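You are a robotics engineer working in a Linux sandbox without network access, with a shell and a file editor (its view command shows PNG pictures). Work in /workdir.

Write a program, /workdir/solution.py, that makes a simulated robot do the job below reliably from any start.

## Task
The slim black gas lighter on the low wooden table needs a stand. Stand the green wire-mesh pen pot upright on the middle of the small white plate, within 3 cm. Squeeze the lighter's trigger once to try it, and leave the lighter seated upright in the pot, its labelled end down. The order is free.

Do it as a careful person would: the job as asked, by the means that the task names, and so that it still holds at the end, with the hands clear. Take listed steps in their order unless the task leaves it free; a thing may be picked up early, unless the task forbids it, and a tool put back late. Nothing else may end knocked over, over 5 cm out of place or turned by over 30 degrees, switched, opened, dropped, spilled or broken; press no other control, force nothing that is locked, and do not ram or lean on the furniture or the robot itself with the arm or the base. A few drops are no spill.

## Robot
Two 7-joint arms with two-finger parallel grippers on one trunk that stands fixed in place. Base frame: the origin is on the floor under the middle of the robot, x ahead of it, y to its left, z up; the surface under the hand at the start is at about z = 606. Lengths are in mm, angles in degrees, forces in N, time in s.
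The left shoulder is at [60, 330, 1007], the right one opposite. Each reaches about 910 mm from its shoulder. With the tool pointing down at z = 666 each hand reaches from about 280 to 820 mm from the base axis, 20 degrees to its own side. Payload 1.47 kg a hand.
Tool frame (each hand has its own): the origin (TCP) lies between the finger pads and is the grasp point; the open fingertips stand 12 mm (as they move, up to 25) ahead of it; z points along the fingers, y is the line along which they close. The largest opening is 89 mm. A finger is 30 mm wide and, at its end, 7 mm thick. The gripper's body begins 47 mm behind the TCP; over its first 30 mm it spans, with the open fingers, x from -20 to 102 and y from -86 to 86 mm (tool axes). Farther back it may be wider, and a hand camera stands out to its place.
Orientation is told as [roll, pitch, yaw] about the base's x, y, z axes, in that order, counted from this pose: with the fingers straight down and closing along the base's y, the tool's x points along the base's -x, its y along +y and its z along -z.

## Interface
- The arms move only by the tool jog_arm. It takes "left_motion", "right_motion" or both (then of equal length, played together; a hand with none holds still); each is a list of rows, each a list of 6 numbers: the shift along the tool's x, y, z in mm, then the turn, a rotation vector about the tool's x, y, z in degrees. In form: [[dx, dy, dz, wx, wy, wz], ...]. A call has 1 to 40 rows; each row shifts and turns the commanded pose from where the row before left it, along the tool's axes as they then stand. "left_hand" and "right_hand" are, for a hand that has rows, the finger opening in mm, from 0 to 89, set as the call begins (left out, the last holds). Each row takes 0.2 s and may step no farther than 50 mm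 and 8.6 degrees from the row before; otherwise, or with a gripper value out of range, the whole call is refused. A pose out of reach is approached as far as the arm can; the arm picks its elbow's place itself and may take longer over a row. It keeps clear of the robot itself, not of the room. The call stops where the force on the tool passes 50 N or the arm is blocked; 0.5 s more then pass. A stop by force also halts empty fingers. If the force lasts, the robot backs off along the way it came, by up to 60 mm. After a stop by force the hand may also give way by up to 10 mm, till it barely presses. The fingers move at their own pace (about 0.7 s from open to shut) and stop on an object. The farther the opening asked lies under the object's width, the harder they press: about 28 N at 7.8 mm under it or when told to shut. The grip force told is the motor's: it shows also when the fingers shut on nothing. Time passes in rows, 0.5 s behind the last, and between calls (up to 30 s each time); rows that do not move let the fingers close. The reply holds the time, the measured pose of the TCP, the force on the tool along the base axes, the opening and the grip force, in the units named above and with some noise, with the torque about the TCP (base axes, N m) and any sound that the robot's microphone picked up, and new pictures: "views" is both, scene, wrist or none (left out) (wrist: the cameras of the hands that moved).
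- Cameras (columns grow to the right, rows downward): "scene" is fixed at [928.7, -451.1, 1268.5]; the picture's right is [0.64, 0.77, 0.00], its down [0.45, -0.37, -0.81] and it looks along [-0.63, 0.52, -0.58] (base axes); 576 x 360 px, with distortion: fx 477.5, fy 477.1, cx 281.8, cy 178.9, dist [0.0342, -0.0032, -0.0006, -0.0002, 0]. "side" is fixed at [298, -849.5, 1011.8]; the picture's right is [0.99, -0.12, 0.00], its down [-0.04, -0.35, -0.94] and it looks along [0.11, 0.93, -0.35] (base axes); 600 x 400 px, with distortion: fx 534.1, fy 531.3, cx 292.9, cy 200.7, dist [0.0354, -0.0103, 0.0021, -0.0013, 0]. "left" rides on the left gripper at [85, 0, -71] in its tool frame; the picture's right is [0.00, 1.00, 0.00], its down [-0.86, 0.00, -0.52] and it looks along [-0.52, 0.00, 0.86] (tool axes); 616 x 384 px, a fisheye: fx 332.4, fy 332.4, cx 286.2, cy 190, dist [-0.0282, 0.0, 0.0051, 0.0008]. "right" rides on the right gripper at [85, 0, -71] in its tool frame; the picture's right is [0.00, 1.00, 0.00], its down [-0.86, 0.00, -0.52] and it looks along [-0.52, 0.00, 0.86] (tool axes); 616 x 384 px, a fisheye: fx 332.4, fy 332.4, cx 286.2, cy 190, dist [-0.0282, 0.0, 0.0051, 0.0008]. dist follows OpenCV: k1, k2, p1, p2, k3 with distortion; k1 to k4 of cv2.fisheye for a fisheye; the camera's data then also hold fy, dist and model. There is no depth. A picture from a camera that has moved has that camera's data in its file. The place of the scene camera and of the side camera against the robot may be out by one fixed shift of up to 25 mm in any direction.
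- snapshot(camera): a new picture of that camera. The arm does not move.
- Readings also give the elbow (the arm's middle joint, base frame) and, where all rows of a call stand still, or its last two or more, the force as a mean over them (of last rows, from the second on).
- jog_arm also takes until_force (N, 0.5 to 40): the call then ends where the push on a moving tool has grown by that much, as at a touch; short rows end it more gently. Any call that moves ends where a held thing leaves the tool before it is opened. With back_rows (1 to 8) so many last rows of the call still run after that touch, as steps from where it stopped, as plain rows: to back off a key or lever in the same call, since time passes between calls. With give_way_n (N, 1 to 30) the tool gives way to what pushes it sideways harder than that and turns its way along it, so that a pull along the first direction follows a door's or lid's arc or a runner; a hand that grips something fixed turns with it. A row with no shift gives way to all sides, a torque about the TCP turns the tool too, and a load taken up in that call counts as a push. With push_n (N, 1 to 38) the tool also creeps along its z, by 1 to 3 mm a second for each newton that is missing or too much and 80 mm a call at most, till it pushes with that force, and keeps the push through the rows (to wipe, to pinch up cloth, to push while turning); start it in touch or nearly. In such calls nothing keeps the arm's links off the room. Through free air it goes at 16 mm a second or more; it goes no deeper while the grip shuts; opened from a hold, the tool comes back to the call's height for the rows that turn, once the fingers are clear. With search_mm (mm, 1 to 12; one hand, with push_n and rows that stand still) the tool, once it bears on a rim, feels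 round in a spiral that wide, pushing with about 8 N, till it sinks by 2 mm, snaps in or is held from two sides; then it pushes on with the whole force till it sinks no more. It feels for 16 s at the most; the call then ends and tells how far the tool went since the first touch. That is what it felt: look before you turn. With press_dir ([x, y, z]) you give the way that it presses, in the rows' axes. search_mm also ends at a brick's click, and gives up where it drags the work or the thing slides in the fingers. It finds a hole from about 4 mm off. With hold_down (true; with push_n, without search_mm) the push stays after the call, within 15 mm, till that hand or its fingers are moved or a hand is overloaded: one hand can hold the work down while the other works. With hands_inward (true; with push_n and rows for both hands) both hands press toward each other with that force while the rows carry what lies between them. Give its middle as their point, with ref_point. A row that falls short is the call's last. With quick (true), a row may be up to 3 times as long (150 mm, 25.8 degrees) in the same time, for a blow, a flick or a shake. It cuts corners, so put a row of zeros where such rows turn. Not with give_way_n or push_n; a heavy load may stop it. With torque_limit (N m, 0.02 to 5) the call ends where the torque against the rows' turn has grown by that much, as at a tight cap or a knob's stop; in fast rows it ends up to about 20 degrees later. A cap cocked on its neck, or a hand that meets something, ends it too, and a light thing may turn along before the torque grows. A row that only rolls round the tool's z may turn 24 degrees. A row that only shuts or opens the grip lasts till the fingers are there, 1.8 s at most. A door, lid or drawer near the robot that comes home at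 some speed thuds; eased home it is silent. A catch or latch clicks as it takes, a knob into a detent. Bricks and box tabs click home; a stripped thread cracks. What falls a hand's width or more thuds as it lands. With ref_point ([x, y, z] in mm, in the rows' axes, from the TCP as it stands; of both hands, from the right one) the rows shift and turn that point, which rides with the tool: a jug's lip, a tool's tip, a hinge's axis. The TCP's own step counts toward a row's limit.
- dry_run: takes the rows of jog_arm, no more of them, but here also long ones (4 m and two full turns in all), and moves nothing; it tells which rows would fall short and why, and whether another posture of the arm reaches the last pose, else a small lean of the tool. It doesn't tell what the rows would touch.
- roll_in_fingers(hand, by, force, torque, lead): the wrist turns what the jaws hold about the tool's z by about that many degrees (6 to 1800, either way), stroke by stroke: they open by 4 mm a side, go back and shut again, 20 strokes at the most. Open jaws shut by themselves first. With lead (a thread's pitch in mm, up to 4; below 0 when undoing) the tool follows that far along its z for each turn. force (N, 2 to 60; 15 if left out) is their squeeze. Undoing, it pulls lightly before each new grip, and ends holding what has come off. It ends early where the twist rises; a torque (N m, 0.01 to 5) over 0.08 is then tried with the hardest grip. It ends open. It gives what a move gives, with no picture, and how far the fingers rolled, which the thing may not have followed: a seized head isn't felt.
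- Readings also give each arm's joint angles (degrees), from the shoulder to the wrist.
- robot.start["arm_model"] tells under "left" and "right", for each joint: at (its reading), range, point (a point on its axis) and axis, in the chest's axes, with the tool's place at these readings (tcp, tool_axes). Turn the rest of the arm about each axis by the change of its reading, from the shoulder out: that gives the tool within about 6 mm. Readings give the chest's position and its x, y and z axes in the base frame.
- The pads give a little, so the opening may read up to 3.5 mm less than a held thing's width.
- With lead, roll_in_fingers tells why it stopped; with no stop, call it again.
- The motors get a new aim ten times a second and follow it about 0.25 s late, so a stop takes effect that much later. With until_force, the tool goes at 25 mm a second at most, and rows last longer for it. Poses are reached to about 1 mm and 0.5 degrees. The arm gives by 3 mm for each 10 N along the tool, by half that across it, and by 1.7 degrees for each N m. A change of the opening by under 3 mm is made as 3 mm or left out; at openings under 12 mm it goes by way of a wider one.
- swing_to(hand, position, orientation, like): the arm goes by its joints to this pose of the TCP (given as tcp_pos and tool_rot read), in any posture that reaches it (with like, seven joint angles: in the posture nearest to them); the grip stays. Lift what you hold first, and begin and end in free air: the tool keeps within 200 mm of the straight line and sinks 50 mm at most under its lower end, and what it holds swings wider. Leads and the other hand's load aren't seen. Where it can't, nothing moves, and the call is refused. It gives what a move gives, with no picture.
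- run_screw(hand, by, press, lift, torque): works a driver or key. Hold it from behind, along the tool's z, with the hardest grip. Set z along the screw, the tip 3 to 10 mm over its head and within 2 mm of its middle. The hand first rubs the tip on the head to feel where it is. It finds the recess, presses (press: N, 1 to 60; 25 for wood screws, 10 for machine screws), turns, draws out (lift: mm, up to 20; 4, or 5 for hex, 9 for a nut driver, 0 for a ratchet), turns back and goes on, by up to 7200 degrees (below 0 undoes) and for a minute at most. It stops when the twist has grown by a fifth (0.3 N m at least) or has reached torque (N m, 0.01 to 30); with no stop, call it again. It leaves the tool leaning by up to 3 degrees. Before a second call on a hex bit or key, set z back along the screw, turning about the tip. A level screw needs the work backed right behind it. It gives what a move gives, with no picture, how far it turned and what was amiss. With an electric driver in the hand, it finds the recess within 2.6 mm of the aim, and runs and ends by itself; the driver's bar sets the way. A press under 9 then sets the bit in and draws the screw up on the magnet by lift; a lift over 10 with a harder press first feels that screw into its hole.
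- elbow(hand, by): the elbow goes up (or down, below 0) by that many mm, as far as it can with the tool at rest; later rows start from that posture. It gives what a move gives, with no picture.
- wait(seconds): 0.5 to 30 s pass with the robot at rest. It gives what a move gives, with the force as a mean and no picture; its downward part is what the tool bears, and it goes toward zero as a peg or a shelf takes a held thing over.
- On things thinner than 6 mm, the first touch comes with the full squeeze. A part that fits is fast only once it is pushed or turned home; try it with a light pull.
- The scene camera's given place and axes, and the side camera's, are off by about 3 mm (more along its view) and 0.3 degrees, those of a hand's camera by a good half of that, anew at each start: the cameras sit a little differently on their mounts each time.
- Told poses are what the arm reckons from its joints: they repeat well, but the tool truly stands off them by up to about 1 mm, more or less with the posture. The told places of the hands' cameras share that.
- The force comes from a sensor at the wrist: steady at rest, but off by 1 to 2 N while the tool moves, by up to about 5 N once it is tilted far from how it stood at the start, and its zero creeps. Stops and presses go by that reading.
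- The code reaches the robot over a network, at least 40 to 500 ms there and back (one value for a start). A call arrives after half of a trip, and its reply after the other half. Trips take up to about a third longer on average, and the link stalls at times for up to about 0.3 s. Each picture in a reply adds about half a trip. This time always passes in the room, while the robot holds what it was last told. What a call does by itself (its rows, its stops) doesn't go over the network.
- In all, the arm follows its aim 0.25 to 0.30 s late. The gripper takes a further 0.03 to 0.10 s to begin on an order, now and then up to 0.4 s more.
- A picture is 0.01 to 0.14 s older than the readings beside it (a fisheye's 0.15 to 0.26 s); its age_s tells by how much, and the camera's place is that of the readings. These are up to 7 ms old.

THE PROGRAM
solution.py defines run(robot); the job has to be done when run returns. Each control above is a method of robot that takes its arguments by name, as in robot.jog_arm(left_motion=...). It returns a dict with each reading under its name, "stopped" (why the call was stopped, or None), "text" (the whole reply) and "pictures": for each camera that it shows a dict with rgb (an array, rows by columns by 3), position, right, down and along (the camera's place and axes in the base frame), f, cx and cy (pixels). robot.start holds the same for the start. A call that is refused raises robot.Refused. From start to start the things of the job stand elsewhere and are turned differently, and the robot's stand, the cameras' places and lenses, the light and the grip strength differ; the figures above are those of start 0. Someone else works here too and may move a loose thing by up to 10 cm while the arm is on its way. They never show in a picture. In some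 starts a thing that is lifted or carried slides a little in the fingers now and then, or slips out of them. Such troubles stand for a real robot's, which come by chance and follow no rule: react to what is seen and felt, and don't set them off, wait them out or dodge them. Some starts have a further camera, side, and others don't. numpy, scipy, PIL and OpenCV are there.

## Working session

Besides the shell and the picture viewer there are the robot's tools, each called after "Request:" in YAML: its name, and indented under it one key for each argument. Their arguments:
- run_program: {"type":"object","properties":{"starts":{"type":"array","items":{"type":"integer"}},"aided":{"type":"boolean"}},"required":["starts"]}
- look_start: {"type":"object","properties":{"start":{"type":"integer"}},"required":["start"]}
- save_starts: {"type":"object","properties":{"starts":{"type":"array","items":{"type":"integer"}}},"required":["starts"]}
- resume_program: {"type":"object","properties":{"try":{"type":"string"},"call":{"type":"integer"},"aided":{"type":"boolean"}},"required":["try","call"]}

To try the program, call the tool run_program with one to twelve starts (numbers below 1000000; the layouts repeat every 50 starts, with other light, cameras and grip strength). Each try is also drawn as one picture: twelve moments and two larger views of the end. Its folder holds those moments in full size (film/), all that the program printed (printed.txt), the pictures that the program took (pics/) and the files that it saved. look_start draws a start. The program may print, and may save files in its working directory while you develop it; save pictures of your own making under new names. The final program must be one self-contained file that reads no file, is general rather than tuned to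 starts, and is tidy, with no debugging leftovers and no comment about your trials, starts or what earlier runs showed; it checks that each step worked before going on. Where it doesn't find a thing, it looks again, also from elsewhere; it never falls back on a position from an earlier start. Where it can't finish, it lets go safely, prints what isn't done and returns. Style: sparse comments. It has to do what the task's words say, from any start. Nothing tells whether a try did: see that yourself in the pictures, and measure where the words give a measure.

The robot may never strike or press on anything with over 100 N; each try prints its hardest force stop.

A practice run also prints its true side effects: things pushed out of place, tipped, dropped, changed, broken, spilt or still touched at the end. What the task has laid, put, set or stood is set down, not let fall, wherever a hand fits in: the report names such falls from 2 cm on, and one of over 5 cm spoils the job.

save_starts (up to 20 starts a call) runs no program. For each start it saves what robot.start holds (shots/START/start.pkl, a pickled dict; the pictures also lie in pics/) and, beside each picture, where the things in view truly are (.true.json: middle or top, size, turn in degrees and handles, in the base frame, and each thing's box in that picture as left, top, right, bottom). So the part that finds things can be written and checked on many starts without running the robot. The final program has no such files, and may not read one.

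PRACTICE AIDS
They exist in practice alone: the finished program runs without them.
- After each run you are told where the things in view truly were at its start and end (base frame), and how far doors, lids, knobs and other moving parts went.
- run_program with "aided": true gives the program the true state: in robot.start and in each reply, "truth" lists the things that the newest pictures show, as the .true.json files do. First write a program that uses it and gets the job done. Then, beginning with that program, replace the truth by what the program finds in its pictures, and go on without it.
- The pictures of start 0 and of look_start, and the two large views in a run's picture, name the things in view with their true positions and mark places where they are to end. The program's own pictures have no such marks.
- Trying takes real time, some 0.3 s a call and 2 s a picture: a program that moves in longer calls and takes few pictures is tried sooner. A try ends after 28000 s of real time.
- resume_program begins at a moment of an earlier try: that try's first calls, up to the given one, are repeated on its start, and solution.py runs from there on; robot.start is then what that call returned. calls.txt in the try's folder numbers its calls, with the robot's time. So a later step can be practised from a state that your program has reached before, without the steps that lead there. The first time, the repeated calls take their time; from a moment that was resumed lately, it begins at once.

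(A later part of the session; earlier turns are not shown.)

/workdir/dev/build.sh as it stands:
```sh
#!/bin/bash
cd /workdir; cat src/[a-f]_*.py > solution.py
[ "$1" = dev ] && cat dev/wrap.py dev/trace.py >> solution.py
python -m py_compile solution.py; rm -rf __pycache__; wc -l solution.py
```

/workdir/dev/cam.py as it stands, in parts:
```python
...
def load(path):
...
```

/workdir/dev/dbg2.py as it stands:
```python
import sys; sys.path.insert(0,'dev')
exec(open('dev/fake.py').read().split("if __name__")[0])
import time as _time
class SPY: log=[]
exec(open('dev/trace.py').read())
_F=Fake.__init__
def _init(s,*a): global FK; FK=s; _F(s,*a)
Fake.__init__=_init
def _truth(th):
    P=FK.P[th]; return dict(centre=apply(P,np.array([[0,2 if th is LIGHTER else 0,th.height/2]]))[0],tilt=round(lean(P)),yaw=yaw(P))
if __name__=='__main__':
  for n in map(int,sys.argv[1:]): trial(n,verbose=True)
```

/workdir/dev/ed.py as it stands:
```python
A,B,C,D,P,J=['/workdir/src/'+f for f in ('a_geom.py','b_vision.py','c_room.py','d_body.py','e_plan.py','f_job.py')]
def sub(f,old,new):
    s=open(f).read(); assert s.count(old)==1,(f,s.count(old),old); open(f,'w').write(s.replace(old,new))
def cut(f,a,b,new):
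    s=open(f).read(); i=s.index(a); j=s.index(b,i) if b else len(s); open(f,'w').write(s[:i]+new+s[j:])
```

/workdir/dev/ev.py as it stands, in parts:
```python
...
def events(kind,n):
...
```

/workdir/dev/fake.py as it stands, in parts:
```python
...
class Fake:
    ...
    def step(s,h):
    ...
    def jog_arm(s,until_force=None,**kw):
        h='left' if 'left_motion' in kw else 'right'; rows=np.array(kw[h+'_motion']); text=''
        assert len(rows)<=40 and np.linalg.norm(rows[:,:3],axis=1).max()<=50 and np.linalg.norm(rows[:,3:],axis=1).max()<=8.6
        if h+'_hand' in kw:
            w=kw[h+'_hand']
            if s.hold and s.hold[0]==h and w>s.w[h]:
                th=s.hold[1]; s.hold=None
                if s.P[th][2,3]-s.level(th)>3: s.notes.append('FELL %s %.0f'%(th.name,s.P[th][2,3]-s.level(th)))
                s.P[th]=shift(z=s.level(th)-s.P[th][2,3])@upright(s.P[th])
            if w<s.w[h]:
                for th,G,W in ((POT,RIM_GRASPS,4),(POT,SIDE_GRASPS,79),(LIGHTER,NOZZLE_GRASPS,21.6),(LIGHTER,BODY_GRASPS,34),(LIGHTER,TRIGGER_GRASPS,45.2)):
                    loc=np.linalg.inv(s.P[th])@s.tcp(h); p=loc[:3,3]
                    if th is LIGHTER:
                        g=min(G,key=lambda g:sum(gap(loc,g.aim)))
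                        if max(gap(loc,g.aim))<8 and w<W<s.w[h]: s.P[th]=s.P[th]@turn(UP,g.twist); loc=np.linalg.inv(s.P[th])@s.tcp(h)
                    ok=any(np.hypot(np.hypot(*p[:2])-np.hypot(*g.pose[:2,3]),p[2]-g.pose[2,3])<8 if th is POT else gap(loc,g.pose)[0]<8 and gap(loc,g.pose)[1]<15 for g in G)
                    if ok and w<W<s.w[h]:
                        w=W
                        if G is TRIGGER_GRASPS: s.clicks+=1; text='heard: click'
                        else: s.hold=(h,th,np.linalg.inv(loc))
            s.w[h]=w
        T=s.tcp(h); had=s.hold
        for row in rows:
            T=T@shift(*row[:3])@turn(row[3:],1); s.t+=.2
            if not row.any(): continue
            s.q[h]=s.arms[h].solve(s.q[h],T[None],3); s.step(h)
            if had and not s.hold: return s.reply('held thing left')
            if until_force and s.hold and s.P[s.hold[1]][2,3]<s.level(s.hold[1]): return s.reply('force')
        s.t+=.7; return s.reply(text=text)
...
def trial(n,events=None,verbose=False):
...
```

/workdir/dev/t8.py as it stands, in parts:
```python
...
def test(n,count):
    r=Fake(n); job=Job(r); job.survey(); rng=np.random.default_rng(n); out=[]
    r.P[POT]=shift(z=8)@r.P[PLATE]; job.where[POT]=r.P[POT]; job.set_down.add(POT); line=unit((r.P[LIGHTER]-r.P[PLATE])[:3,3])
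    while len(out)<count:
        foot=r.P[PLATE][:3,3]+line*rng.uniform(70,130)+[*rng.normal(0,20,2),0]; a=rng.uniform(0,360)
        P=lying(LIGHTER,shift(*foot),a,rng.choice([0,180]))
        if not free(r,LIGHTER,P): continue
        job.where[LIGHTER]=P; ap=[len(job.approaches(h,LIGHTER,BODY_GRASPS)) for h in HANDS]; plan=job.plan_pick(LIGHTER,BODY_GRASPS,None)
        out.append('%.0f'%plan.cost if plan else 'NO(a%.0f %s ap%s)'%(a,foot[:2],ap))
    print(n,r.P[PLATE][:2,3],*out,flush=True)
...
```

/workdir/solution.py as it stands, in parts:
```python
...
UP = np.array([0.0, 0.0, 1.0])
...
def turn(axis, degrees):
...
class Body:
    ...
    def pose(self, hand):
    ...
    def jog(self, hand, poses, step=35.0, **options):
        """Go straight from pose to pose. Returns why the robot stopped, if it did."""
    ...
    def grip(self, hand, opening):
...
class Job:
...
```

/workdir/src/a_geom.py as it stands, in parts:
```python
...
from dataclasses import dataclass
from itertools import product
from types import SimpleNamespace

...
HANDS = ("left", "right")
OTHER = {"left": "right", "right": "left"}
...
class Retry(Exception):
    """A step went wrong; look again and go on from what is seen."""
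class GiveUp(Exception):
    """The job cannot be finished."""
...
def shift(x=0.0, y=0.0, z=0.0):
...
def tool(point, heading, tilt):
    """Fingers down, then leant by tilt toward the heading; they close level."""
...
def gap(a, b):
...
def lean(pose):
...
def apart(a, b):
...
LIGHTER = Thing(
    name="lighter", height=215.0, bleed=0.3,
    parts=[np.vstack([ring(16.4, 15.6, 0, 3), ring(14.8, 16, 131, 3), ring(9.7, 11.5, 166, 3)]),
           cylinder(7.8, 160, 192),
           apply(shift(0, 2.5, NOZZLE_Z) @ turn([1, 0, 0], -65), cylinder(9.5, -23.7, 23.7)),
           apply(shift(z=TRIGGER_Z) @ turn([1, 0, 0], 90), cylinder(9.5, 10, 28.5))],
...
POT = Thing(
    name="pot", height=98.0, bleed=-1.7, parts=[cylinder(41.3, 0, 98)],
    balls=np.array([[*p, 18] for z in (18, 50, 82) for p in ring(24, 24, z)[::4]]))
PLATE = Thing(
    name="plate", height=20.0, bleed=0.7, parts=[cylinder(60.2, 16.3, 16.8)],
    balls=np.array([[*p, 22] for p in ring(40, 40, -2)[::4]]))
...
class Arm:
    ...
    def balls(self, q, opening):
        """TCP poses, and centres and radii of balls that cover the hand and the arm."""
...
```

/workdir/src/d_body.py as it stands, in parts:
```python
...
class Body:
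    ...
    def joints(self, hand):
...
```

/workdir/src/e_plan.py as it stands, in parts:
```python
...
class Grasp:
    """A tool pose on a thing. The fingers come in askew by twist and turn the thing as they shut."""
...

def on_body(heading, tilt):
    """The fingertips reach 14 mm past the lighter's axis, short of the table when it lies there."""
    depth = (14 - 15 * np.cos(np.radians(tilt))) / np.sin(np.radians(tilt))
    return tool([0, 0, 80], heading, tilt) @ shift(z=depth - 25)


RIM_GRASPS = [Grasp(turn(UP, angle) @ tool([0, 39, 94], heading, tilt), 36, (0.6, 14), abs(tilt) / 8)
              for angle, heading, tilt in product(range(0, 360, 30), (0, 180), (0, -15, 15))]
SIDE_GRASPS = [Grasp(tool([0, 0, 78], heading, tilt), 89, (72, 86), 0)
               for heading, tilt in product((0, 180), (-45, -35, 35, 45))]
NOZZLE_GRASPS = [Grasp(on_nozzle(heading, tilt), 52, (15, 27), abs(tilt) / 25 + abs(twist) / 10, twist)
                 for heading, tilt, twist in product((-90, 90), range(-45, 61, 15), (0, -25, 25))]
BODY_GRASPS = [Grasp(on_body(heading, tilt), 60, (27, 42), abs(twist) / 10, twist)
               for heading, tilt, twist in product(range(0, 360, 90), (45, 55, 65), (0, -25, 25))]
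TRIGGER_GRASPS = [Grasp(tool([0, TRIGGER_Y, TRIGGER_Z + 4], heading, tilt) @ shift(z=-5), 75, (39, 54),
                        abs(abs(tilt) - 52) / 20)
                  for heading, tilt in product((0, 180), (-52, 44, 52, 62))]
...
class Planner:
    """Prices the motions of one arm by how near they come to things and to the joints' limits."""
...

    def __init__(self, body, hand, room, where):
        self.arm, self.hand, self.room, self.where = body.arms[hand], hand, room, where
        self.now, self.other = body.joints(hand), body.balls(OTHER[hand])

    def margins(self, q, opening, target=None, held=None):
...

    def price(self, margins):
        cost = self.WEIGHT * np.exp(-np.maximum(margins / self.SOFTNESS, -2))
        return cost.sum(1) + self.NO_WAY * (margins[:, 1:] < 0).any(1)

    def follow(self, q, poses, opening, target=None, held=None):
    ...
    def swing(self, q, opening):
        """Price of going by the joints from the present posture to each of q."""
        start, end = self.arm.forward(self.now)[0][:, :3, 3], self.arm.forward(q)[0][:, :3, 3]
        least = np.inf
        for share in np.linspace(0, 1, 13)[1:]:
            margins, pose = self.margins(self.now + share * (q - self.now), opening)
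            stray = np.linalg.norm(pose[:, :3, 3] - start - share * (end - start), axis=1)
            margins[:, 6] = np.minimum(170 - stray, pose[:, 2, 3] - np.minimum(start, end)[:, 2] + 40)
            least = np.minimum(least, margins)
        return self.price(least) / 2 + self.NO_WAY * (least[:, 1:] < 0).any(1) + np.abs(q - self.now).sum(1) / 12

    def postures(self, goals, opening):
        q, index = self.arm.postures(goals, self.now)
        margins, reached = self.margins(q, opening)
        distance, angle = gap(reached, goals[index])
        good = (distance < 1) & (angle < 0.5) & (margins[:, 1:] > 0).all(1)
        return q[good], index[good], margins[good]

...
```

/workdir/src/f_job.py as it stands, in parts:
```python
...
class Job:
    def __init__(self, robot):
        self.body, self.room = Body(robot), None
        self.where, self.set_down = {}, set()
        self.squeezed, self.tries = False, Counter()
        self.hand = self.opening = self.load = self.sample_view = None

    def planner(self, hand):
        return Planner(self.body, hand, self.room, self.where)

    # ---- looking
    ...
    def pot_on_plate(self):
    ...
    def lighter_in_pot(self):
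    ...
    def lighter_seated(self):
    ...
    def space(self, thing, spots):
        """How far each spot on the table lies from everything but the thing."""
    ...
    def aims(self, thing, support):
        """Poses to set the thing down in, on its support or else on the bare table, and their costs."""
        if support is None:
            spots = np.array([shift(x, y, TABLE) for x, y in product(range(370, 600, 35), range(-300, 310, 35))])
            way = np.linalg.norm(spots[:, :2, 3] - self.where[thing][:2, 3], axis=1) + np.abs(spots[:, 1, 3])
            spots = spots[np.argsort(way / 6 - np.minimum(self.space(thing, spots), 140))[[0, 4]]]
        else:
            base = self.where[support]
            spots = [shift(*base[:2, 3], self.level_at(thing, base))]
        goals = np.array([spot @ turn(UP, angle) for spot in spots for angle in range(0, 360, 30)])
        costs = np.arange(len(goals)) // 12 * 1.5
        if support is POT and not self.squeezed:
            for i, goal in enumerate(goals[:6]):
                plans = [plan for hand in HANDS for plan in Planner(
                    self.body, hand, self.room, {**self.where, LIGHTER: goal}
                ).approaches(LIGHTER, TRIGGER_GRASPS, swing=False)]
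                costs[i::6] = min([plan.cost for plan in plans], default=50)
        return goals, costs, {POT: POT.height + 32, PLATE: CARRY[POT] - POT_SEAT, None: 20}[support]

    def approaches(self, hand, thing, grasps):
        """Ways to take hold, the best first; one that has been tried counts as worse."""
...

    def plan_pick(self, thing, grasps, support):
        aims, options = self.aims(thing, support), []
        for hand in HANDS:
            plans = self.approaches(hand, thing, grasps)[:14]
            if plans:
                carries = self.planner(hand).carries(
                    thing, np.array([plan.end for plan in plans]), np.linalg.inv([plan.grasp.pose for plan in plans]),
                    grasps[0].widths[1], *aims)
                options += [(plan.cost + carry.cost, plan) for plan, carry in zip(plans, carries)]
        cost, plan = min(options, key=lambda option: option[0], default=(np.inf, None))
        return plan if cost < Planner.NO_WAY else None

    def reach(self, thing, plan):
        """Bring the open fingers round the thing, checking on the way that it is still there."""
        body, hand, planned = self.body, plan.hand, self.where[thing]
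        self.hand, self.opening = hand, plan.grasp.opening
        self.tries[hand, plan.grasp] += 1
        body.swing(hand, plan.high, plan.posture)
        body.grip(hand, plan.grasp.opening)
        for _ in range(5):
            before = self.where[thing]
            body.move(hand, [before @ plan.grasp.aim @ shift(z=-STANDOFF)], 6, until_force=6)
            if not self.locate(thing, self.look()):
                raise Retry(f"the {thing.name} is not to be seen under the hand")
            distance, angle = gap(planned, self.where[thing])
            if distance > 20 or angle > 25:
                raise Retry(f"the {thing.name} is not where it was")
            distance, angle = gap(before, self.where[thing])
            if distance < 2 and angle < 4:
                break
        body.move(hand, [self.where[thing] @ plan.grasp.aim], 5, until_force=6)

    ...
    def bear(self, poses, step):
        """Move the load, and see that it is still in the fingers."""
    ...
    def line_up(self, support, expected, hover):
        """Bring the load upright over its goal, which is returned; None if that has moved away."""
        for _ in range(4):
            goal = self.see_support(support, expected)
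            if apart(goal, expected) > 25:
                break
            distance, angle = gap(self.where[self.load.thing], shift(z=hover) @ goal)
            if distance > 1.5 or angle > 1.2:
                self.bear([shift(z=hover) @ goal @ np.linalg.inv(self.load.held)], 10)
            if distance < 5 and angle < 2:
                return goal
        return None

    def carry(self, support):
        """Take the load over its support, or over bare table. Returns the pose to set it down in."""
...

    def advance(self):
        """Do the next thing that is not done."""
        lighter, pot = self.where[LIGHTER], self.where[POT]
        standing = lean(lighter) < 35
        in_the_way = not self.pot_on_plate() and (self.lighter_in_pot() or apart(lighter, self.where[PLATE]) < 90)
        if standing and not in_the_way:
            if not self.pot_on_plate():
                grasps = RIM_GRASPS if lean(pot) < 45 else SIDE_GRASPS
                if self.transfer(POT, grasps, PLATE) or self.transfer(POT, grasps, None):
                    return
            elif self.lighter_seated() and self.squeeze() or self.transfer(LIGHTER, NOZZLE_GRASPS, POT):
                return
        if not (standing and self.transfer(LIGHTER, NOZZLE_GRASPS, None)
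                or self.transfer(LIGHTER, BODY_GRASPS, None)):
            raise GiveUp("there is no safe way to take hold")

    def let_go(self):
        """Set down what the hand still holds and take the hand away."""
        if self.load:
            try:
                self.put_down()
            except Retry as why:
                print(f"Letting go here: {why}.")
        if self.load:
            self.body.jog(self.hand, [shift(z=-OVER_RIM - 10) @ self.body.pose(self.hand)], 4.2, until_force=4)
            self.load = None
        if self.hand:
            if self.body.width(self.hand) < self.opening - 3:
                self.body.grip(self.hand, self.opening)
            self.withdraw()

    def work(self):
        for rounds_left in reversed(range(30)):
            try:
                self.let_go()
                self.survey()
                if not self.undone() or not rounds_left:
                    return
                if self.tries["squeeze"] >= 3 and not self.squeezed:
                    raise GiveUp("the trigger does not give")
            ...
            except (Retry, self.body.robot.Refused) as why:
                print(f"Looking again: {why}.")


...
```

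View /workdir/start0/pics/000_scene.png

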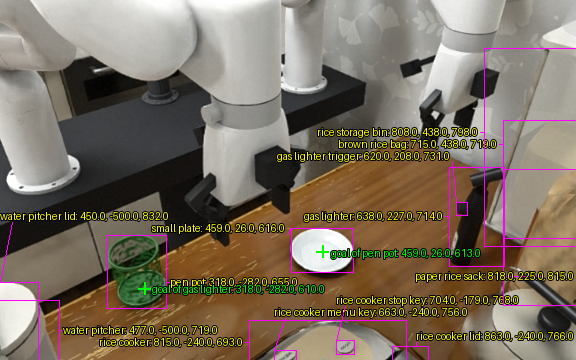

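```bash
cd /workdir && python - <<'E'
exec(open('dev/ed.py').read())
sub(P,"/ np.sin(np.radians(tilt))\n    return tool([0, 0, 80]","/ np.sin(np.radians(abs(tilt)))\n    return tool([0, 0, 80]")
sub(P,"(45, 55, 65), (0, -25, 25))]","(45, 60, 75, 90, -60, -75, -90), (0, -25, 25))]")
E
sed -i "s/out.append('%.0f'%plan.cost if plan/out.append('%.0f@%.0f'%(plan.cost,180-lean(plan.grasp.pose)) if plan/" dev/t8.py
(python dev/t8.py 0 2 5 > v/o1.txt 2>&1 & python dev/t8.py 15 18 3 > v/o2.txt 2>&1; wait); cat v/o1.txt v/o2.txt
```

```text
0 [459.  26.] 7@75 NO(a45 [538.  89.] ap[30, 0]) NO(a359 [549. 109.] ap[9, 0]) 3@60 5@60 3@75 17@90 NO(a287 [527. 102.] ap[0, 0])
2 [520.  14.] 18@90 4@75 3@75 2@60 5@45 6@90 3@75 4@60
5 [ 476. -145.] 2@60 6@90 3@60 3@60 2@60 2@60 2@60 2@60
15 [378. -66.] 6@75 2@60 4@75 4@75 2@60 NO(a279 [458.  40.] ap[0, 0]) 3@60 NO(a261 [491.  28.] ap[0, 0])
18 [446.  77.] 7@90 NO(a242 [578. 133.] ap[0, 0]) 13@60 4@75 5@75 4@60 8@90 7@60
3 [ 346. -210.] 12@90 20@90 3@60 2@60 4@60 5@75 3@60 3@60
```

```bash
cd /workdir && python - <<'E'
exec(open('dev/ed.py').read())
sub(P,"def on_body(heading, tilt):","def on_body(height, heading, tilt):")
sub(P,"tool([0, 0, 80], heading, tilt)","tool([0, 0, height], heading, tilt)")
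cut(P,"SIDE_GRASPS =","NOZZLE_GRASPS","")
cut(P,"BODY_GRASPS =","TRIGGER_GRASPS","""BODY_GRASPS = [Grasp(on_body(height, heading, tilt), 56, (27, 42), abs(twist) / 10 + abs(height - 85) / 20, twist)
               for height, heading, tilt, twist in
               product((55, 85), range(0, 360, 90), (45, 60, 75, 90, -60, -75, -90), (0, -25, 25))]
""")
E
sed -i 's/(POT,SIDE_GRASPS,79),//' dev/fake.py
(python dev/t8.py 0 15 > v/o1.txt 2>&1 & python dev/t8.py 18 7 > v/o2.txt 2>&1; wait); cat v/o1.txt v/o2.txt
```

```text
0 [459.  26.] 8@75 NO(a45 [538.  89.] ap[58, 3]) NO(a359 [549. 109.] ap[28, 2]) 3@60 4@75 3@75 NO(a21 [513. 113.] ap[52, 4]) NO(a287 [527. 102.] ap[0, 0])
15 [378. -66.] 7@75 2@60 4@75 5@75 2@60 NO(a279 [458.  40.] ap[0, 0]) 3@60 NO(a261 [491.  28.] ap[16, 16])
18 [446.  77.] NO(a30 [514. 116.] ap[70, 8]) NO(a242 [578. 133.] ap[16, 15]) 12@60 5@75 6@75 5@60 9@90 5@60
7 [586.  81.] NO(a81 [627. 177.] ap[51, 0]) NO(a92 [627. 181.] ap[58, 0]) 4@60 NO(a56 [615. 186.] ap[37, 0]) 4@75 3@60 5@60 NO(a304 [616. 195.] ap[0, 0])
```

```bash
cd /workdir && (timeout 560 python dev/ev.py lmove $(seq 0 14) > v/o1.txt 2>&1 & timeout 560 python dev/ev.py lmove $(seq 15 29) > v/o2.txt 2>&1; wait); cat v/o1.txt v/o2.txt | sed 's/Looking again: //g; s/the lighter is not where it was/LW/g; s/clicks/c/' | cut -c1-220
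```

```text
 0 pR15/4 lL30/9 lL15/3 lL62/3 | err 0 1 c 1 t153 cpu16 jm10  lmove LW. OK 
 1 pR15/8 lL15/4 lL0/1 lL52/3 | err 0 0 c 1 t132 cpu15 jm12  lmove LW. OK 
 2 pR0/1 lL30/4 lL30/7 lL52/3 | err 0 1 c 1 t144 cpu17 jm6  lmove LW. OK 
 3 pL0/1 lL60/25 | err 0 629 c 0 t80 cpu11 jm12  bin 15@60/b1 lmove LW. Stopping: there is no safe way to take hold. Not done: the lighter is not seated in the pot; the trigger is not squeezed. 
 4 pR0/3 lL0/1 lL0/2 lL62/3 | err 0 1 c 1 t134 cpu16 jm10  lmove LW. OK 
 5 pR15/3 lL30/9 lL15/4 lL62/3 | err 0 1 c 1 t147 cpu17 jm12  lmove LW. OK 
 6 pR0/3 lL0/3 lL15/2 lL52/3 | err 0 1 c 1 t133 cpu15 jm10  lmove LW. OK 
 7 pL0/1 lL30/6 lL0/2 lL62/3 | err 0 0 c 1 t154 cpu15 jm11  lmove LW. OK 
 8 pR15/6 lL15/2 lL45/3 lR52/3 | err 0 1 c 1 t135 cpu14 jm5  lmove LW. OK 
 9 pL0/1 lL15/3 lL52/3 | err 0 1 c 1 t118 cpu11 jm11  lmove OK 
10 pR15/4 lL30/16 lL0/5 lL62/3 | err 0 0 c 1 t150 cpu13 jm9  bin -4@0/b4 wall 16@0/b23 lmove LW. OK 
11 pR0/1 lL30/4 lL52/3 | err 0 1 c 1 t120 cpu13 jm16  wall 16@0/b23 lmove OK 
12 pR0/1 lL15/14 lL30/8 lR52/3 | err 0 1 c 1 t144 cpu20 jm8  lmove the lighter is not to be seen under the hand. OK 
13 pL0/1 lL0/3 lL30/5 lL52/3 | err 0 1 c 1 t138 cpu15 jm3 lJ7@1 bin 5@0/b13 lmove LW. OK 
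14 pR0/1 lL45/15 lL30/30 lL52/3 | err 0 1 c 1 t153 cpu15 jm2 lJ7@0 bin 8@67/b4 beaker 21@83/b14 sack 19@102/b34 lmove LW. OK 
15 pL0/3 lL15/3 lL0/2 lL52/3 | err 0 0 c 1 t134 cpu15 jm11  arm 11@None lmove LW. OK 
16 pR0/2 lL15/2 lL15/2 lL62/3 | err 0 0 c 1 t139 cpu16 jm12  lmove LW. OK 
17 pR0/1 lR0/2 lL52/3 | err 0 0 c 1 t121 cpu13 jm9  lmove OK 
18 pL0/1 lL60/17 lL15/7 lR62/3 | err 0 0 c 1 t141 cpu23 jm11  lmove LW. OK 
19 pR0/2 lL30/4 lL15/3 lL52/3 | err 0 0 c 1 t155 cpu15 jm5  lmove LW. OK 
20 pL0/1 lL15/3 lL0/5 lL62/3 | err 0 0 c 1 t135 cpu22 jm5  lmove LW. OK 
21 pR15/11 lL0/2 lL30/14 lR52/3 | err 0 1 c 1 t144 cpu19 jm10  cooker 17@90/b0 lmove LW. OK 
22 pR15/3 lL0/2 lL62/3 | err 0 1 c 1 t129 cpu11 jm13  lmove OK 
23 pR0/1 lL15/4 lL30/9 lL52/3 | err 0 1 c 1 t141 cpu14 jm9  cooker 17@86/b32 lmove LW. OK 
24 pR0/21 lL15/4 lL52/4 | err 0 1 c 1 t127 cpu11 jm9  pitcher 12@40/b48 lmove OK 
25 pR15/6 lL0/3 lL15/5 lL62/3 | err 0 1 c 1 t152 cpu14 jm7  lmove LW. OK 
26 pL0/1 lL0/2 lL15/2 lR52/3 | err 0 1 c 1 t141 cpu15 jm7  lmove LW. OK 
27 pR0/1 lL45/22 lL45/17 lL52/3 | err 1 1 c 1 t147 cpu16 jm5  bin 2@59/b1 lmove LW. OK 
28 pR15/4 lL30/14 lL45/13 lL0/2 lR0/2 lL62/3 | err 0 1 c 1 t248 cpu35 jm9  bin 20@68/b4 beaker 11@0/b17 sack 8@90/b26 lmove LW. the lighter cannot be lined up. OK 
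29 pR15/5 lL15/3 lL62/3 | err 0 1 c 1 t146 cpu13 jm15  lmove OK 
```

```bash
cd /workdir && cat dev/trace.py && cat > dev/dbg3.py <<'E'
import sys
args=sys.argv[1:]
exec(open('dev/dbg2.py').read().rsplit("if __name__",1)[0])
exec(open('dev/ev.py').read().split("\n",2)[2].rsplit("if __name__",1)[0])
r=trial(int(args[1]),events(args[0],int(args[1])),verbose=True)
print({t.name:np.round(p[:3,3]) for t,p in r.P.items()},r.off)
E
(python dev/dbg3.py lmove 3 > v/o1.txt 2>&1 & python dev/dbg3.py lmove 28 > v/o2.txt 2>&1; wait); tail -12 v/o1.txt | cut -c1-170; grep -v 'plate at\|pot at' v/o2.txt | tail -42 | cut -c1-170
```

```text
_NAMES = {'pot': 'pen pot', 'plate': 'small plate', 'lighter': 'gas lighter'}
def _truth(thing):
    for _, _, rep in SPY.log[::-1][:3]:
        for t in (rep.get('truth') or []) if isinstance(rep, dict) else []:
            if t['name'] == _NAMES[thing.name] and 'centre' in t: return t
def _desc(thing, pose):
    if pose is None: return 'none'
    c = apply(pose, np.array([[0, 2 if thing is LIGHTER else 0, thing.height / 2]]))[0]; t = _truth(thing)
    s = '%s at %s lean %.1f' % (thing.name, np.round(c).astype(int).tolist(), lean(pose))
    if t: s += ' | err %s tilt %s' % (np.round(c - t['centre'], 1).tolist(), t['tilt']) + (' dyaw %.0f' % ((yaw(pose) - t['yaw'] + 180) % 360 - 180) if thing is LIGHTER else '')
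    return s
_Q = []
_fit = fit
def fit(*a, **k):
    f = _fit(*a, **k); _Q.append(f); return f
def _qual(pose):
    return [' q%.2f h%.0f n%d' % (f.quality, f.hits, len(_Q)) for f in _Q if f.pose is pose] or [' best q%.2f n%d' % (max(f.quality for f in _Q), len(_Q))]
def _wrap(cls, name, after):
    old = getattr(cls, name)
    def new(self, *a, **k):
        t0 = _time.process_time(); r = old(self, *a, **k); print(' ', name, after(self, r, *a), '(%.1fs)' % (_time.process_time() - t0)); return r
    setattr(cls, name, new)
def _loc(s, r, th, v):
    o = '%s %s%s' % (r, _desc(th, s.where.get(th)), _qual(s.where.get(th))[0]); _Q.clear(); return o
def _see(s, r, v):
    th = s.load.thing; o = '%s %s best q%.2f n%d slid %s' % (r, _desc(th, s.where[th]), max(f.quality for f in _Q), len(_Q), np.round(gap(np.eye(4), s.load.held @ s.load.grasp.pose), 1)); _Q.clear(); return o
_wrap(Job, 'locate', _loc); _wrap(Job, 'see_load', _see)
_wrap(Job, 'plan_pick', lambda s, r, th, g, sup: '%s->%s ' % (th.name, sup and sup.name) + ('%s cost %.1f tilt %.0f' % (r.hand, r.cost, 180 - lean(r.high)) if r else 'NONE'))
  locate True lighter at [710, 305, 713] lean 0.0 | err [-0.2, -0.2, -0.0] tilt 0 dyaw -1 q0.92 h142 n8 (0.2s)
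Looking again: the lighter is not where it was.
  locate True plate at [346, -210, 616] lean 0.0 | err [0.1, -0.1, -0.0] tilt 0 q0.92 h143 n1 (0.0s)
  locate True pot at [346, -210, 663] lean 0.8 | err [0.1, 0.3, 0.1] tilt 0 q0.94 h184 n1 (0.0s)
  locate True lighter at [709, 305, 714] lean 0.0 | err [-0.7, -0.1, 0.0] tilt 0 dyaw 1 q0.93 h231 n8 (0.2s)
  plan_pick lighter->pot NONE (0.3s)
  plan_pick lighter->None NONE (0.1s)
  plan_pick lighter->None NONE (0.4s)
Stopping: there is no safe way to take hold.
Not done: the lighter is not seated in the pot; the trigger is not squeezed.
 3 pL0/1 lL60/25 | err 0 629 clicks 0 t80 cpu10 jm12  bin 15@60/b1 lmove 
{'pot': array([ 346., -210.,  614.]), 'plate': array([ 346., -210.,  606.]), 'lighter': array([710., 303., 606.])} [0. 0.]
  plan_pick lighter->None NONE (0.1s)
  plan_pick lighter->None left cost 13.4 tilt 45 (1.7s)
  locate True lighter at [676, 185, 713] lean 0.0 | err [0.0, 0.3, -0.0] tilt 0 dyaw 0 q0.92 h142 n8 (0.2s)
  locate True lighter at [676, 185, 713] lean 0.0 | err [0.1, 0.4, -0.0] tilt 0 dyaw 1 q0.92 h141 n8 (0.2s)
  see_load True lighter at [512, 153, 731] lean 0.2 | err [2.2, 0.4, -2.0] tilt 0 dyaw 1 best q0.82 n11 slid [2.8 0.3] (0.3s)
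  locate True lighter at [507, 153, 714] lean 0.0 | err [-0.8, 0.6, 0.0] tilt 0 dyaw -0 q0.89 h107 n8 (0.2s)
  plan_pick lighter->pot left cost 1.7 tilt 0 (1.8s)
  locate True lighter at [508, 153, 714] lean 0.0 | err [-0.0, -0.2, 0.0] tilt 0 dyaw 0 q0.86 h77 n8 (0.2s)
  see_load True lighter at [375, 62, 734] lean 0.1 | err [0.1, -0.4, 0.5] tilt 0 dyaw 0 best q0.91 n11 slid [0.5 0.1] (0.3s)
  see_load True lighter at [276, -6, 868] lean 0.1 | err [0.1, -0.1, 11.4] tilt 0 dyaw 0 best q0.49 n11 slid [11.3  0.1] (0.3s)
  see_load True lighter at [276, -6, 847] lean 0.0 | err [0.2, -0.1, 1.4] tilt 0 dyaw 0 best q0.49 n11 slid [1.4 0. ] (0.3s)
  see_load True lighter at [276, -6, 867] lean 0.1 | err [0.2, -0.0, 11.8] tilt 0 dyaw 0 best q0.47 n11 slid [11.8  0.1] (0.3s)
  see_load True lighter at [276, -7, 846] lean 0.2 | err [0.5, -0.3, 0.8] tilt 0 dyaw 0 best q0.49 n11 slid [0.9 0.2] (0.3s)
  see_load True lighter at [276, -6, 869] lean 0.1 | err [0.1, -0.0, 11.3] tilt 0 dyaw 0 best q0.48 n11 slid [11.3  0.1] (0.3s)
  see_load True lighter at [276, -6, 869] lean 0.1 | err [0.1, -0.0, 11.3] tilt 0 dyaw 0 best q0.48 n11 slid [11.3  0.1] (0.3s)
  see_load True lighter at [276, -7, 847] lean 0.0 | err [0.3, -0.2, 1.5] tilt 0 dyaw 0 best q0.49 n11 slid [1.5 0.1] (0.3s)
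  see_load True lighter at [276, -6, 867] lean 0.1 | err [0.3, -0.1, 11.9] tilt 0 dyaw 0 best q0.46 n11 slid [11.9  0.1] (0.3s)
  see_load True lighter at [276, -7, 846] lean 0.1 | err [0.4, -0.2, 1.1] tilt 0 dyaw 0 best q0.49 n11 slid [1.1 0.2] (0.3s)
  see_load True lighter at [276, -6, 869] lean 0.1 | err [0.2, -0.2, 11.4] tilt 0 dyaw 0 best q0.50 n11 slid [11.4  0.1] (0.3s)
  see_load True lighter at [276, -6, 869] lean 0.1 | err [0.2, -0.2, 11.4] tilt 0 dyaw 0 best q0.50 n11 slid [11.4  0.1] (0.3s)
  see_load True lighter at [276, -6, 847] lean 0.0 | err [0.3, -0.2, 1.6] tilt 0 dyaw 0 best q0.49 n11 slid [1.6 0.1] (0.3s)
  see_load True lighter at [276, -6, 867] lean 0.0 | err [0.2, 0.1, 11.8] tilt 0 dyaw 0 best q0.47 n11 slid [11.8  0. ] (0.3s)
  see_load True lighter at [276, -7, 846] lean 0.1 | err [0.5, -0.3, 0.7] tilt 0 dyaw 0 best q0.49 n11 slid [0.9 0.2] (0.3s)
  see_load True lighter at [276, -6, 869] lean 0.1 | err [0.2, -0.1, 11.3] tilt 0 dyaw 0 best q0.50 n11 slid [11.3  0. ] (0.3s)
  see_load True lighter at [276, -6, 869] lean 0.1 | err [0.2, -0.1, 11.3] tilt 0 dyaw 0 best q0.50 n11 slid [11.3  0. ] (0.3s)
  see_load True lighter at [276, -7, 847] lean 0.0 | err [0.3, -0.2, 1.4] tilt 0 dyaw 0 best q0.47 n11 slid [1.4 0.1] (0.3s)
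  see_load True lighter at [276, -6, 867] lean 0.0 | err [0.1, 0.1, 11.7] tilt 0 dyaw 0 best q0.47 n11 slid [11.7  0. ] (0.3s)
  see_load True lighter at [277, -7, 846] lean 0.1 | err [0.6, -0.4, 0.6] tilt 0 dyaw 0 best q0.50 n11 slid [0.8 0.2] (0.3s)
Looking again: the lighter cannot be lined up.
  see_load True lighter at [440, 118, 858] lean 0.1 | err [-0.0, -0.2, 0.2] tilt 0 dyaw 0 best q0.90 n11 slid [0.2 0.2] (0.3s)
  see_load True lighter at [441, 118, 733] lean 0.0 | err [-0.1, -0.1, 0.1] tilt 0 dyaw 0 best q0.89 n11 slid [0.2 0.1] (0.3s)
  locate True lighter at [441, 119, 714] lean 0.0 | err [-0.0, 0.4, 0.0] tilt 0 dyaw 1 q0.93 h183 n8 (0.2s)
  plan_pick lighter->pot right cost 2.2 tilt 0 (1.7s)
  locate True lighter at [441, 118, 714] lean 0.0 | err [0.1, 0.0, 0.0] tilt 0 dyaw 0 q0.93 h187 n8 (0.2s)
  see_load True lighter at [372, 66, 734] lean 0.0 | err [0.0, 0.0, 0.1] tilt 0 dyaw 1 best q0.87 n11 slid [0.  0.1] (0.3s)
  see_load True lighter at [276, -6, 857] lean 0.0 | err [0.6, -0.5, 0.2] tilt 0 dyaw 0 best q0.39 n11 slid [0.7 0.3] (0.3s)
  locate True lighter at [276, -4, 726] lean 0.2 | err [0.3, 0.5, 0.0] tilt 0 dyaw -0 q0.40 h53 n8 (0.2s)
  locate True lighter at [276, -5, 726] lean 0.1 | err [0.0, 0.0, 0.1] tilt 0 dyaw 0 q0.74 h110 n8 (0.2s)
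  locate True lighter at [276, -4, 726] lean 0.2 | err [0.3, 0.6, 0.1] tilt 0 dyaw -0 q0.41 h54 n8 (0.2s)
The job is done.
28 pR15/4 lL30/14 lL45/13 lL0/2 lR0/2 lL62/3 | err 0 1 clicks 1 t248 cpu33 jm9  bin 20@68/b4 beaker 11@0/b17 sack 8@90/b26 lmove 
{'pot': array([275.,  -4., 614.]), 'plate': array([275.,  -4., 606.]), 'lighter': array([275.,  -3., 618.])} [-50.  50.]
```

```bash
cd /workdir && python - <<'E'
exec(open('dev/ed.py').read())
sub(A,"from itertools import product\n","from functools import partial\nfrom itertools import product\n")
sub(P,"""    def __init__(self, body, hand, room, where):
        self.arm, self.hand, self.room, self.where = body.arms[hand], hand, room, where
        self.now, self.other = body.joints(hand), body.balls(OTHER[hand])
""","""    def __init__(self, body, hand, room, where, slack):
        self.arm, self.hand, self.room, self.where = body.arms[hand], hand, room, where
        self.now, self.other = body.joints(hand), body.balls(OTHER[hand])
        self.least = np.r_[-np.inf, -slack, np.zeros(8)]
""")
sub(P,"""        return cost.sum(1) + self.NO_WAY * (margins[:, 1:] < 0).any(1)
""","""        return cost.sum(1) + self.NO_WAY * self.barred(margins)
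""")
sub(P,"""    def price(self, margins):
""","""    def barred(self, margins):
        return (margins < self.least).any(1)

    def price(self, margins):
""")
sub(P,"self.NO_WAY * (least[:, 1:] < 0).any(1)","self.NO_WAY * self.barred(least)")
sub(P,"& (margins[:, 1:] > 0).all(1)","& ~self.barred(margins)")
sub(J,"""        self.squeezed, self.tries = False, Counter()
""","""        self.squeezed, self.tries, self.slack = False, Counter(), 0
""")
sub(J,"""    def planner(self, hand):
        return Planner(self.body, hand, self.room, self.where)
""","""    def planner(self, hand, where=None):
        return Planner(self.body, hand, self.room, where or self.where, self.slack)
""")
sub(J,"""                plans = [plan for hand in HANDS for plan in Planner(
                    self.body, hand, self.room, {**self.where, LIGHTER: goal}
                ).approaches(LIGHTER, TRIGGER_GRASPS, swing=False)]
""","""                planners = [self.planner(hand, {**self.where, LIGHTER: goal}) for hand in HANDS]
                plans = [plan for one in planners for plan in one.approaches(LIGHTER, TRIGGER_GRASPS, swing=False)]
""")
cut(J,"    def plan_pick(","    def reach(","""    def plan_pick(self, thing, grasps, support):
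        \"\"\"The best way to take hold that also lets the thing be carried to its goal.\"\"\"
        aims, options = self.aims(thing, support), []
        for hand in HANDS:
            plans = self.approaches(hand, thing, grasps)
            for batch in (plans[first:first + 14] for first in range(0, len(plans), 14)):
                carries = self.planner(hand).carries(
                    thing, np.array([plan.end for plan in batch]), np.linalg.inv([plan.grasp.pose for plan in batch]),
                    grasps[0].widths[1], *aims)
                options += [(plan.cost + carry.cost, plan) for plan, carry in zip(batch, carries)]
                if min(cost for cost, _ in options) < Planner.NO_WAY:
                    break
        cost, plan = min(options, key=lambda option: option[0], default=(np.inf, None))
        return plan if cost < Planner.NO_WAY else None

""")
sub(J,"""            distance, angle = gap(self.where[self.load.thing], shift(z=hover) @ goal)
            if distance > 1.5 or angle > 1.2:
                self.bear([shift(z=hover) @ goal @ np.linalg.inv(self.load.held)], 10)
            if distance < 5 and angle < 2:
                return goal
""","""            place, over = self.where[self.load.thing], shift(z=hover) @ goal
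            distance, angle = gap(place, over)
            if distance > 1.5 or angle > 1.2:
                self.bear([over @ np.linalg.inv(self.load.held)], 10)
            if apart(place, over) < 5 and angle < 2:
                return goal
""")
cut(J,"    def advance(","    def let_go(","""    def ways_on(self):
        \"\"\"The next step, and after it those that could make room for it.\"\"\"
        lighter, pot = self.where[LIGHTER], self.where[POT]
        if lean(pot) > 45:
            raise GiveUp("the pot has fallen over")
        seat, *aside = (partial(self.transfer, LIGHTER, *how)
                        for how in ((NOZZLE_GRASPS, POT), (NOZZLE_GRASPS, None), (BODY_GRASPS, None)))
        if lean(lighter) > 35:
            return aside[1:]
        if self.pot_on_plate():
            return [self.squeeze, seat] if self.lighter_seated() else [seat, *aside]
        if self.lighter_in_pot() or apart(lighter, self.where[PLATE]) < 90:
            return aside
        return [partial(self.transfer, POT, RIM_GRASPS, support) for support in (PLATE, None)] + aside

    def advance(self):
        \"\"\"Take the next step. Each time it is barred, the berth round the clutter narrows a little.\"\"\"
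        ways = self.ways_on()
        if ways[0]():
            return
        self.slack += 6
        if self.slack > 36:
            raise GiveUp("there is no safe way to take hold")
        if not any(way() for way in ways):
            raise Retry("no way is free")

""")
E
(timeout 560 python dev/ev.py lmove 3 28 > v/o1.txt 2>&1 & timeout 560 python dev/ev.py llie 0 2 5 15 18 7 > v/o2.txt 2>&1; wait); cat v/o1.txt v/o2.txt | sed 's/Looking again: //g; s/the lighter is not where it was/LW/g; s/clicks/c/' | cut -c1-260
```

```text
 3 pL0/1 lL60/25 lL60/59 lR15/3 lR62/3 | err 0 1 c 1 t191 cpu19 jm12  bin 13@97/b0 sack 2@97/b1 lmove LW. no way is free. OK 
28 pR15/4 lL30/14 lL45/13 lL0/2 lL62/3 | err 0 1 c 1 t177 cpu18 jm9  bin 20@68/b4 beaker 11@0/b17 sack 8@90/b26 lmove LW. OK 
 0 pR15/4 lL30/9 lL15/28 lL15/2 lL62/3 | err 0 1 c 1 t243 cpu34 jm10  cooker 4@139/b14 llie the lighter has slipped out of the fingers. OK 
src/d_body.py:40: UserWarning: Gimbal lock detected. Setting third angle to zero since it is not possible to uniquely determine all angles.
  self.now = self.robot.jog_arm(**{f"{hand}_motion": rows[first:first + 40]}, **options)
 2 pR0/1 lL30/4 lL0/34 lL15/2 lL52/3 | err 0 1 c 1 t197 cpu26 jm6  sack 21@102/b33 llie the lighter has slipped out of the fingers. OK 
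 5 pR15/3 lL30/9 lL15/4 lL15/2 lL52/3 | err 0 0 c 1 t188 cpu22 jm12  llie the lighter has slipped out of the fingers. OK 
15 pL0/3 lL15/3 lL15/15 lR0/4 lR52/3 | err 0 0 c 1 t192 cpu24 jm10  arm 11@None llie the lighter has slipped out of the fingers. OK 
18 pL0/1 lL60/17 lL30/3 lL0/2 lL52/3 | err 0 0 c 1 t190 cpu31 jm11  llie the lighter has slipped out of the fingers. OK 
 7 pL0/1 lL30/6 lL30/5 lL0/1 lL52/3 | err 0 1 c 1 t207 cpu26 jm11  llie the lighter has slipped out of the fingers. OK 
```

```bash
cd /workdir && sed -i 's/(45, 60, 75, 90, -60, -75, -90)/(45, 60, 75, 88, -60, -75, -88)/' src/e_plan.py && cat > dev/hook.py <<'E'

_todo = {'rim', 'topple', 'lean'}
_rng = np.random.default_rng()
_lower, _carry = Job.lower, Job.carry
def _hlower(self, goal):
    th, body, hand = self.load.thing, self.body, self.hand
    a = _rng.uniform(0, 6.28); d = np.array([np.cos(a), np.sin(a), 0])
    if th is POT and 'rim' in _todo:
        _todo.remove('rim'); print('HOOK rim')
        body.jog(hand, [shift(*(d * 30)) @ body.pose(hand)], 10)
        body.jog(hand, [shift(z=-45) @ body.pose(hand)], 3, until_force=2)
        body.grip(hand, 30); self.load = None; raise Retry('hook')
    if th is LIGHTER and 'lean' in _todo and apart(goal, self.where[POT]) < 20:
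        _todo.remove('lean'); print('HOOK lean')
        body.jog(hand, [shift(z=10) @ goal @ np.linalg.inv(self.load.held)], 10)
        c = goal[:3, 3] + [0, 0, 55]
        body.jog(hand, [shift(*c) @ turn(np.cross(UP, d), 16) @ shift(*-c) @ body.pose(hand)], 6)
        body.grip(hand, 45); self.load = None; raise Retry('hook')
    return _lower(self, goal)
def _hcarry(self, support):
    th, body, hand = self.load.thing, self.body, self.hand
    if th is LIGHTER and 'topple' in _todo:
        _todo.remove('topple'); print('HOOK topple')
        goal = _carry(self, None); best = None
        for a in _rng.uniform(0, 6.28, 6):
            d = np.array([np.cos(a), np.sin(a), 0]); sp = self.space(th, np.array([shift(*(d * k)) @ goal for k in (100, 160, 215)])).min()
            if goal[0, 3] + d[0] * 215 > 320 and (best is None or min(sp, 45) > best[0]): best = (min(sp, 45), d)
        c = goal[:3, 3] + [0, 0, 20]
        body.jog(hand, [shift(*c, ) @ shift(z=-12) @ turn(np.cross(UP, best[1]), 20) @ shift(*-c) @ body.pose(hand)], 8)
        body.grip(hand, 70); self.opening = 70; self.load = None; raise Retry('hook')
    return _carry(self, support)
Job.lower, Job.carry = _hlower, _hcarry
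E
dev/build.sh dev && cat dev/hook.py >> solution.py && python -m py_compile solution.py; rm -rf __pycache__; ls runs | tail -3
```

```text
1272 solution.py
011_start24
011_start27
011_start28
```

Request:
run_program:
  starts: [55,66]
  aided: true

```text
start 55: the program ran to its end; ended at 214 s after 102 calls; force stops 0; side effects: none; picture: runs/012_start55/film.png
truly, at the start (base frame, mm): pen pot middle [402.0, -334.0, 655.0], turned 156.0 degrees; small plate middle [476.0, -145.0, 616.0], turned -176.0 degrees; gas lighter middle [611.0, 329.0, 714.0], turned -33.0 degrees; gas lighter trigger middle [597.0, 307.0, 731.0], slid to -0.0 (shut 0.0, open 2.0); pen pot top [402.0, -334.0, 610.0], turned 156.0 degrees; rice cooker menu key middle [713.0, -240.0, 756.0], slid to -0.0 (shut 0.0, open 2.0); rice cooker stop key middle [754.0, -179.0, 768.0], slid to -0.0 (shut 0.0, open 2.0); rice cooker cook key middle [754.0, -301.0, 768.0], slid to -0.0 (shut 0.0, open 2.0); water pitcher lid middle [500.0, -500.0, 832.0], turned to -0.0 degrees (shut 0.0, open 100.0); rice cooker lid release button middle [834.0, -240.0, 790.0], slid to -0.0 (shut 0.0, open 2.0); large measuring beaker middle [722.0, 440.0, 1108.0], turned 0.0 degrees; water pitcher middle [527.0, -500.0, 719.0], turned 0.0 degrees; rice cooker middle [865.0, -240.0, 693.0], turned -90.0 degrees; rice cooker lid middle [913.0, -240.0, 766.0], turned to 1.1 degrees (shut 0.0, open 85.0); brown rice bag middle [765.0, 438.0, 719.0], turned 0.0 degrees; rice bin lid middle [858.0, 438.0, 999.0], turned 0.0 degrees
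truly, at the end (base frame, mm): pen pot middle [476.0, -145.0, 664.0], turned 178.0 degrees; small plate middle [476.0, -145.0, 616.0], turned -176.0 degrees; gas lighter middle [566.0, -50.0, 637.0], turned -5.0 degrees; gas lighter trigger middle [564.0, -70.0, 613.0], slid to 0.3 (shut 0.0, open 2.0); pen pot top [477.0, -146.0, 619.0], turned 178.0 degrees; water pitcher lid middle [500.0, -500.0, 832.0], turned to -0.0 degrees (shut 0.0, open 100.0); large measuring beaker middle [722.0, 440.0, 1108.0], turned 0.0 degrees; water pitcher middle [527.0, -500.0, 719.0], turned 0.0 degrees; rice cooker menu key middle [713.0, -240.0, 756.0], slid to -0.0 (shut 0.0, open 2.0)
truly, parts that move: gas lighter trigger slides from 0 (shut) to 2 (open) mm: -0 at the start, -0 to 0.4 on the way, 0.3 at the end; rice cooker menu key slides from 0 (shut) to 2 (open) mm: -0 at the start, -0 to -0 on the way, -0 at the end; rice cooker stop key slides from 0 (shut) to 2 (open) mm: -0 at the start, -0 to -0 on the way, -0 at the end; rice cooker cook key slides from 0 (shut) to 2 (open) mm: -0 at the start, -0 to -0 on the way, -0 at the end; water pitcher lid turns from 0 (shut) to 100 (open) degrees: -0 at the start, -0 to -0 on the way, -0 at the end; rice cooker lid release button slides from 0 (shut) to 2 (open) mm: -0 at the start, -0 to -0 on the way, -0 at the end; rice cooker lid turns from 0 (shut) to 85 (open) degrees: 1.1 at the start, 1.1 to 1.1 on the way, 1.1 at the end
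Looking again: no way is free.
Looking again: no way is free.
Stopping: there is no safe way to take hold.
Not done: the lighter is not seated in the pot; the trigger is not squeezed.
cpu 28 s, 103 calls

start 66: the program ran to its end; ended at 56 s after 31 calls; force stops 0; side effects: none; picture: runs/012_start66/film.png
truly, at the start (base frame, mm): pen pot middle [527.0, -226.0, 655.0], turned -164.0 degrees; small plate middle [353.0, 166.0, 616.0], turned 173.0 degrees; gas lighter middle [567.0, 13.0, 714.0], turned 16.0 degrees; gas lighter trigger middle [575.0, -12.0, 731.0], slid to -0.0 (shut 0.0, open 2.0); pen pot top [527.0, -226.0, 610.0], turned -164.0 degrees; water pitcher lid middle [450.0, -500.0, 832.0], turned to -0.0 degrees (shut 0.0, open 100.0); paper rice sack middle [818.0, 225.0, 815.0], turned -12.0 degrees; rice cooker menu key middle [663.0, -240.0, 756.0], slid to -0.0 (shut 0.0, open 2.0); rice cooker cook key middle [704.0, -301.0, 768.0], slid to -0.0 (shut 0.0, open 2.0); rice cooker stop key middle [704.0, -179.0, 768.0], slid to -0.0 (shut 0.0, open 2.0); kettle lid middle [850.0, 15.0, 797.0], turned 0.0 degrees; water pitcher middle [477.0, -500.0, 719.0], turned 0.0 degrees; rice cooker lid release button middle [784.0, -240.0, 790.0], slid to -0.0 (shut 0.0, open 2.0); brown rice bag middle [715.0, 438.0, 719.0], turned 0.0 degrees; steel kettle middle [869.0, 10.0, 723.0], turned 165.0 degrees; rice storage bin middle [808.0, 438.0, 798.0], turned 0.0 degrees
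truly, at the end (base frame, mm): pen pot middle [527.0, -226.0, 655.0], turned -164.0 degrees; small plate middle [353.0, 166.0, 616.0], turned 173.0 degrees; gas lighter middle [418.0, 8.0, 637.0], turned 44.0 degrees; gas lighter trigger middle [432.0, -7.0, 613.0], slid to 0.3 (shut 0.0, open 2.0); pen pot top [527.0, -226.0, 610.0], turned -164.0 degrees; water pitcher lid middle [450.0, -500.0, 832.0], turned to -0.0 degrees (shut 0.0, open 100.0); rice cooker menu key middle [663.0, -240.0, 756.0], slid to -0.0 (shut 0.0, open 2.0); rice cooker cook key middle [704.0, -301.0, 768.0], slid to -0.0 (shut 0.0, open 2.0); rice cooker stop key middle [704.0, -179.0, 768.0], slid to -0.0 (shut 0.0, open 2.0); water pitcher middle [477.0, -500.0, 719.0], turned 0.0 degrees; rice cooker lid release button middle [784.0, -240.0, 790.0], slid to -0.0 (shut 0.0, open 2.0); rice cooker middle [815.0, -240.0, 693.0], turned -90.0 degrees; rice cooker lid middle [863.0, -240.0, 766.0], turned to 1.1 degrees (shut 0.0, open 85.0); kettle lid middle [850.0, 15.0, 797.0], turned 0.0 degrees; steel kettle middle [869.0, 10.0, 723.0], turned 165.0 degrees
truly, parts that move: gas lighter trigger slides from 0 (shut) to 2 (open) mm: -0 at the start, -0 to 0.3 on the way, 0.3 at the end; water pitcher lid turns from 0 (shut) to 100 (open) degrees: -0 at the start, -0 to -0 on the way, -0 at the end; rice cooker menu key slides from 0 (shut) to 2 (open) mm: -0 at the start, -0 to -0 on the way, -0 at the end; rice cooker cook key slides from 0 (shut) to 2 (open) mm: -0 at the start, -0 to -0 on the way, -0 at the end; rice cooker stop key slides from 0 (shut) to 2 (open) mm: -0 at the start, -0 to -0 on the way, -0 at the end; rice cooker lid release button slides from 0 (shut) to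 2 (open) mm: -0 at the start, -0 to -0 on the way, -0 at the end; rice cooker lid turns from 0 (shut) to 85 (open) degrees: 1.1 at the start, 1.1 to 1.1 on the way, 1.1 at the end
Looking again: hook.
Traceback (most recent call last):
TypeError: 'NoneType' object is not subscriptable
CRASH
cpu 11 s, 32 calls
```

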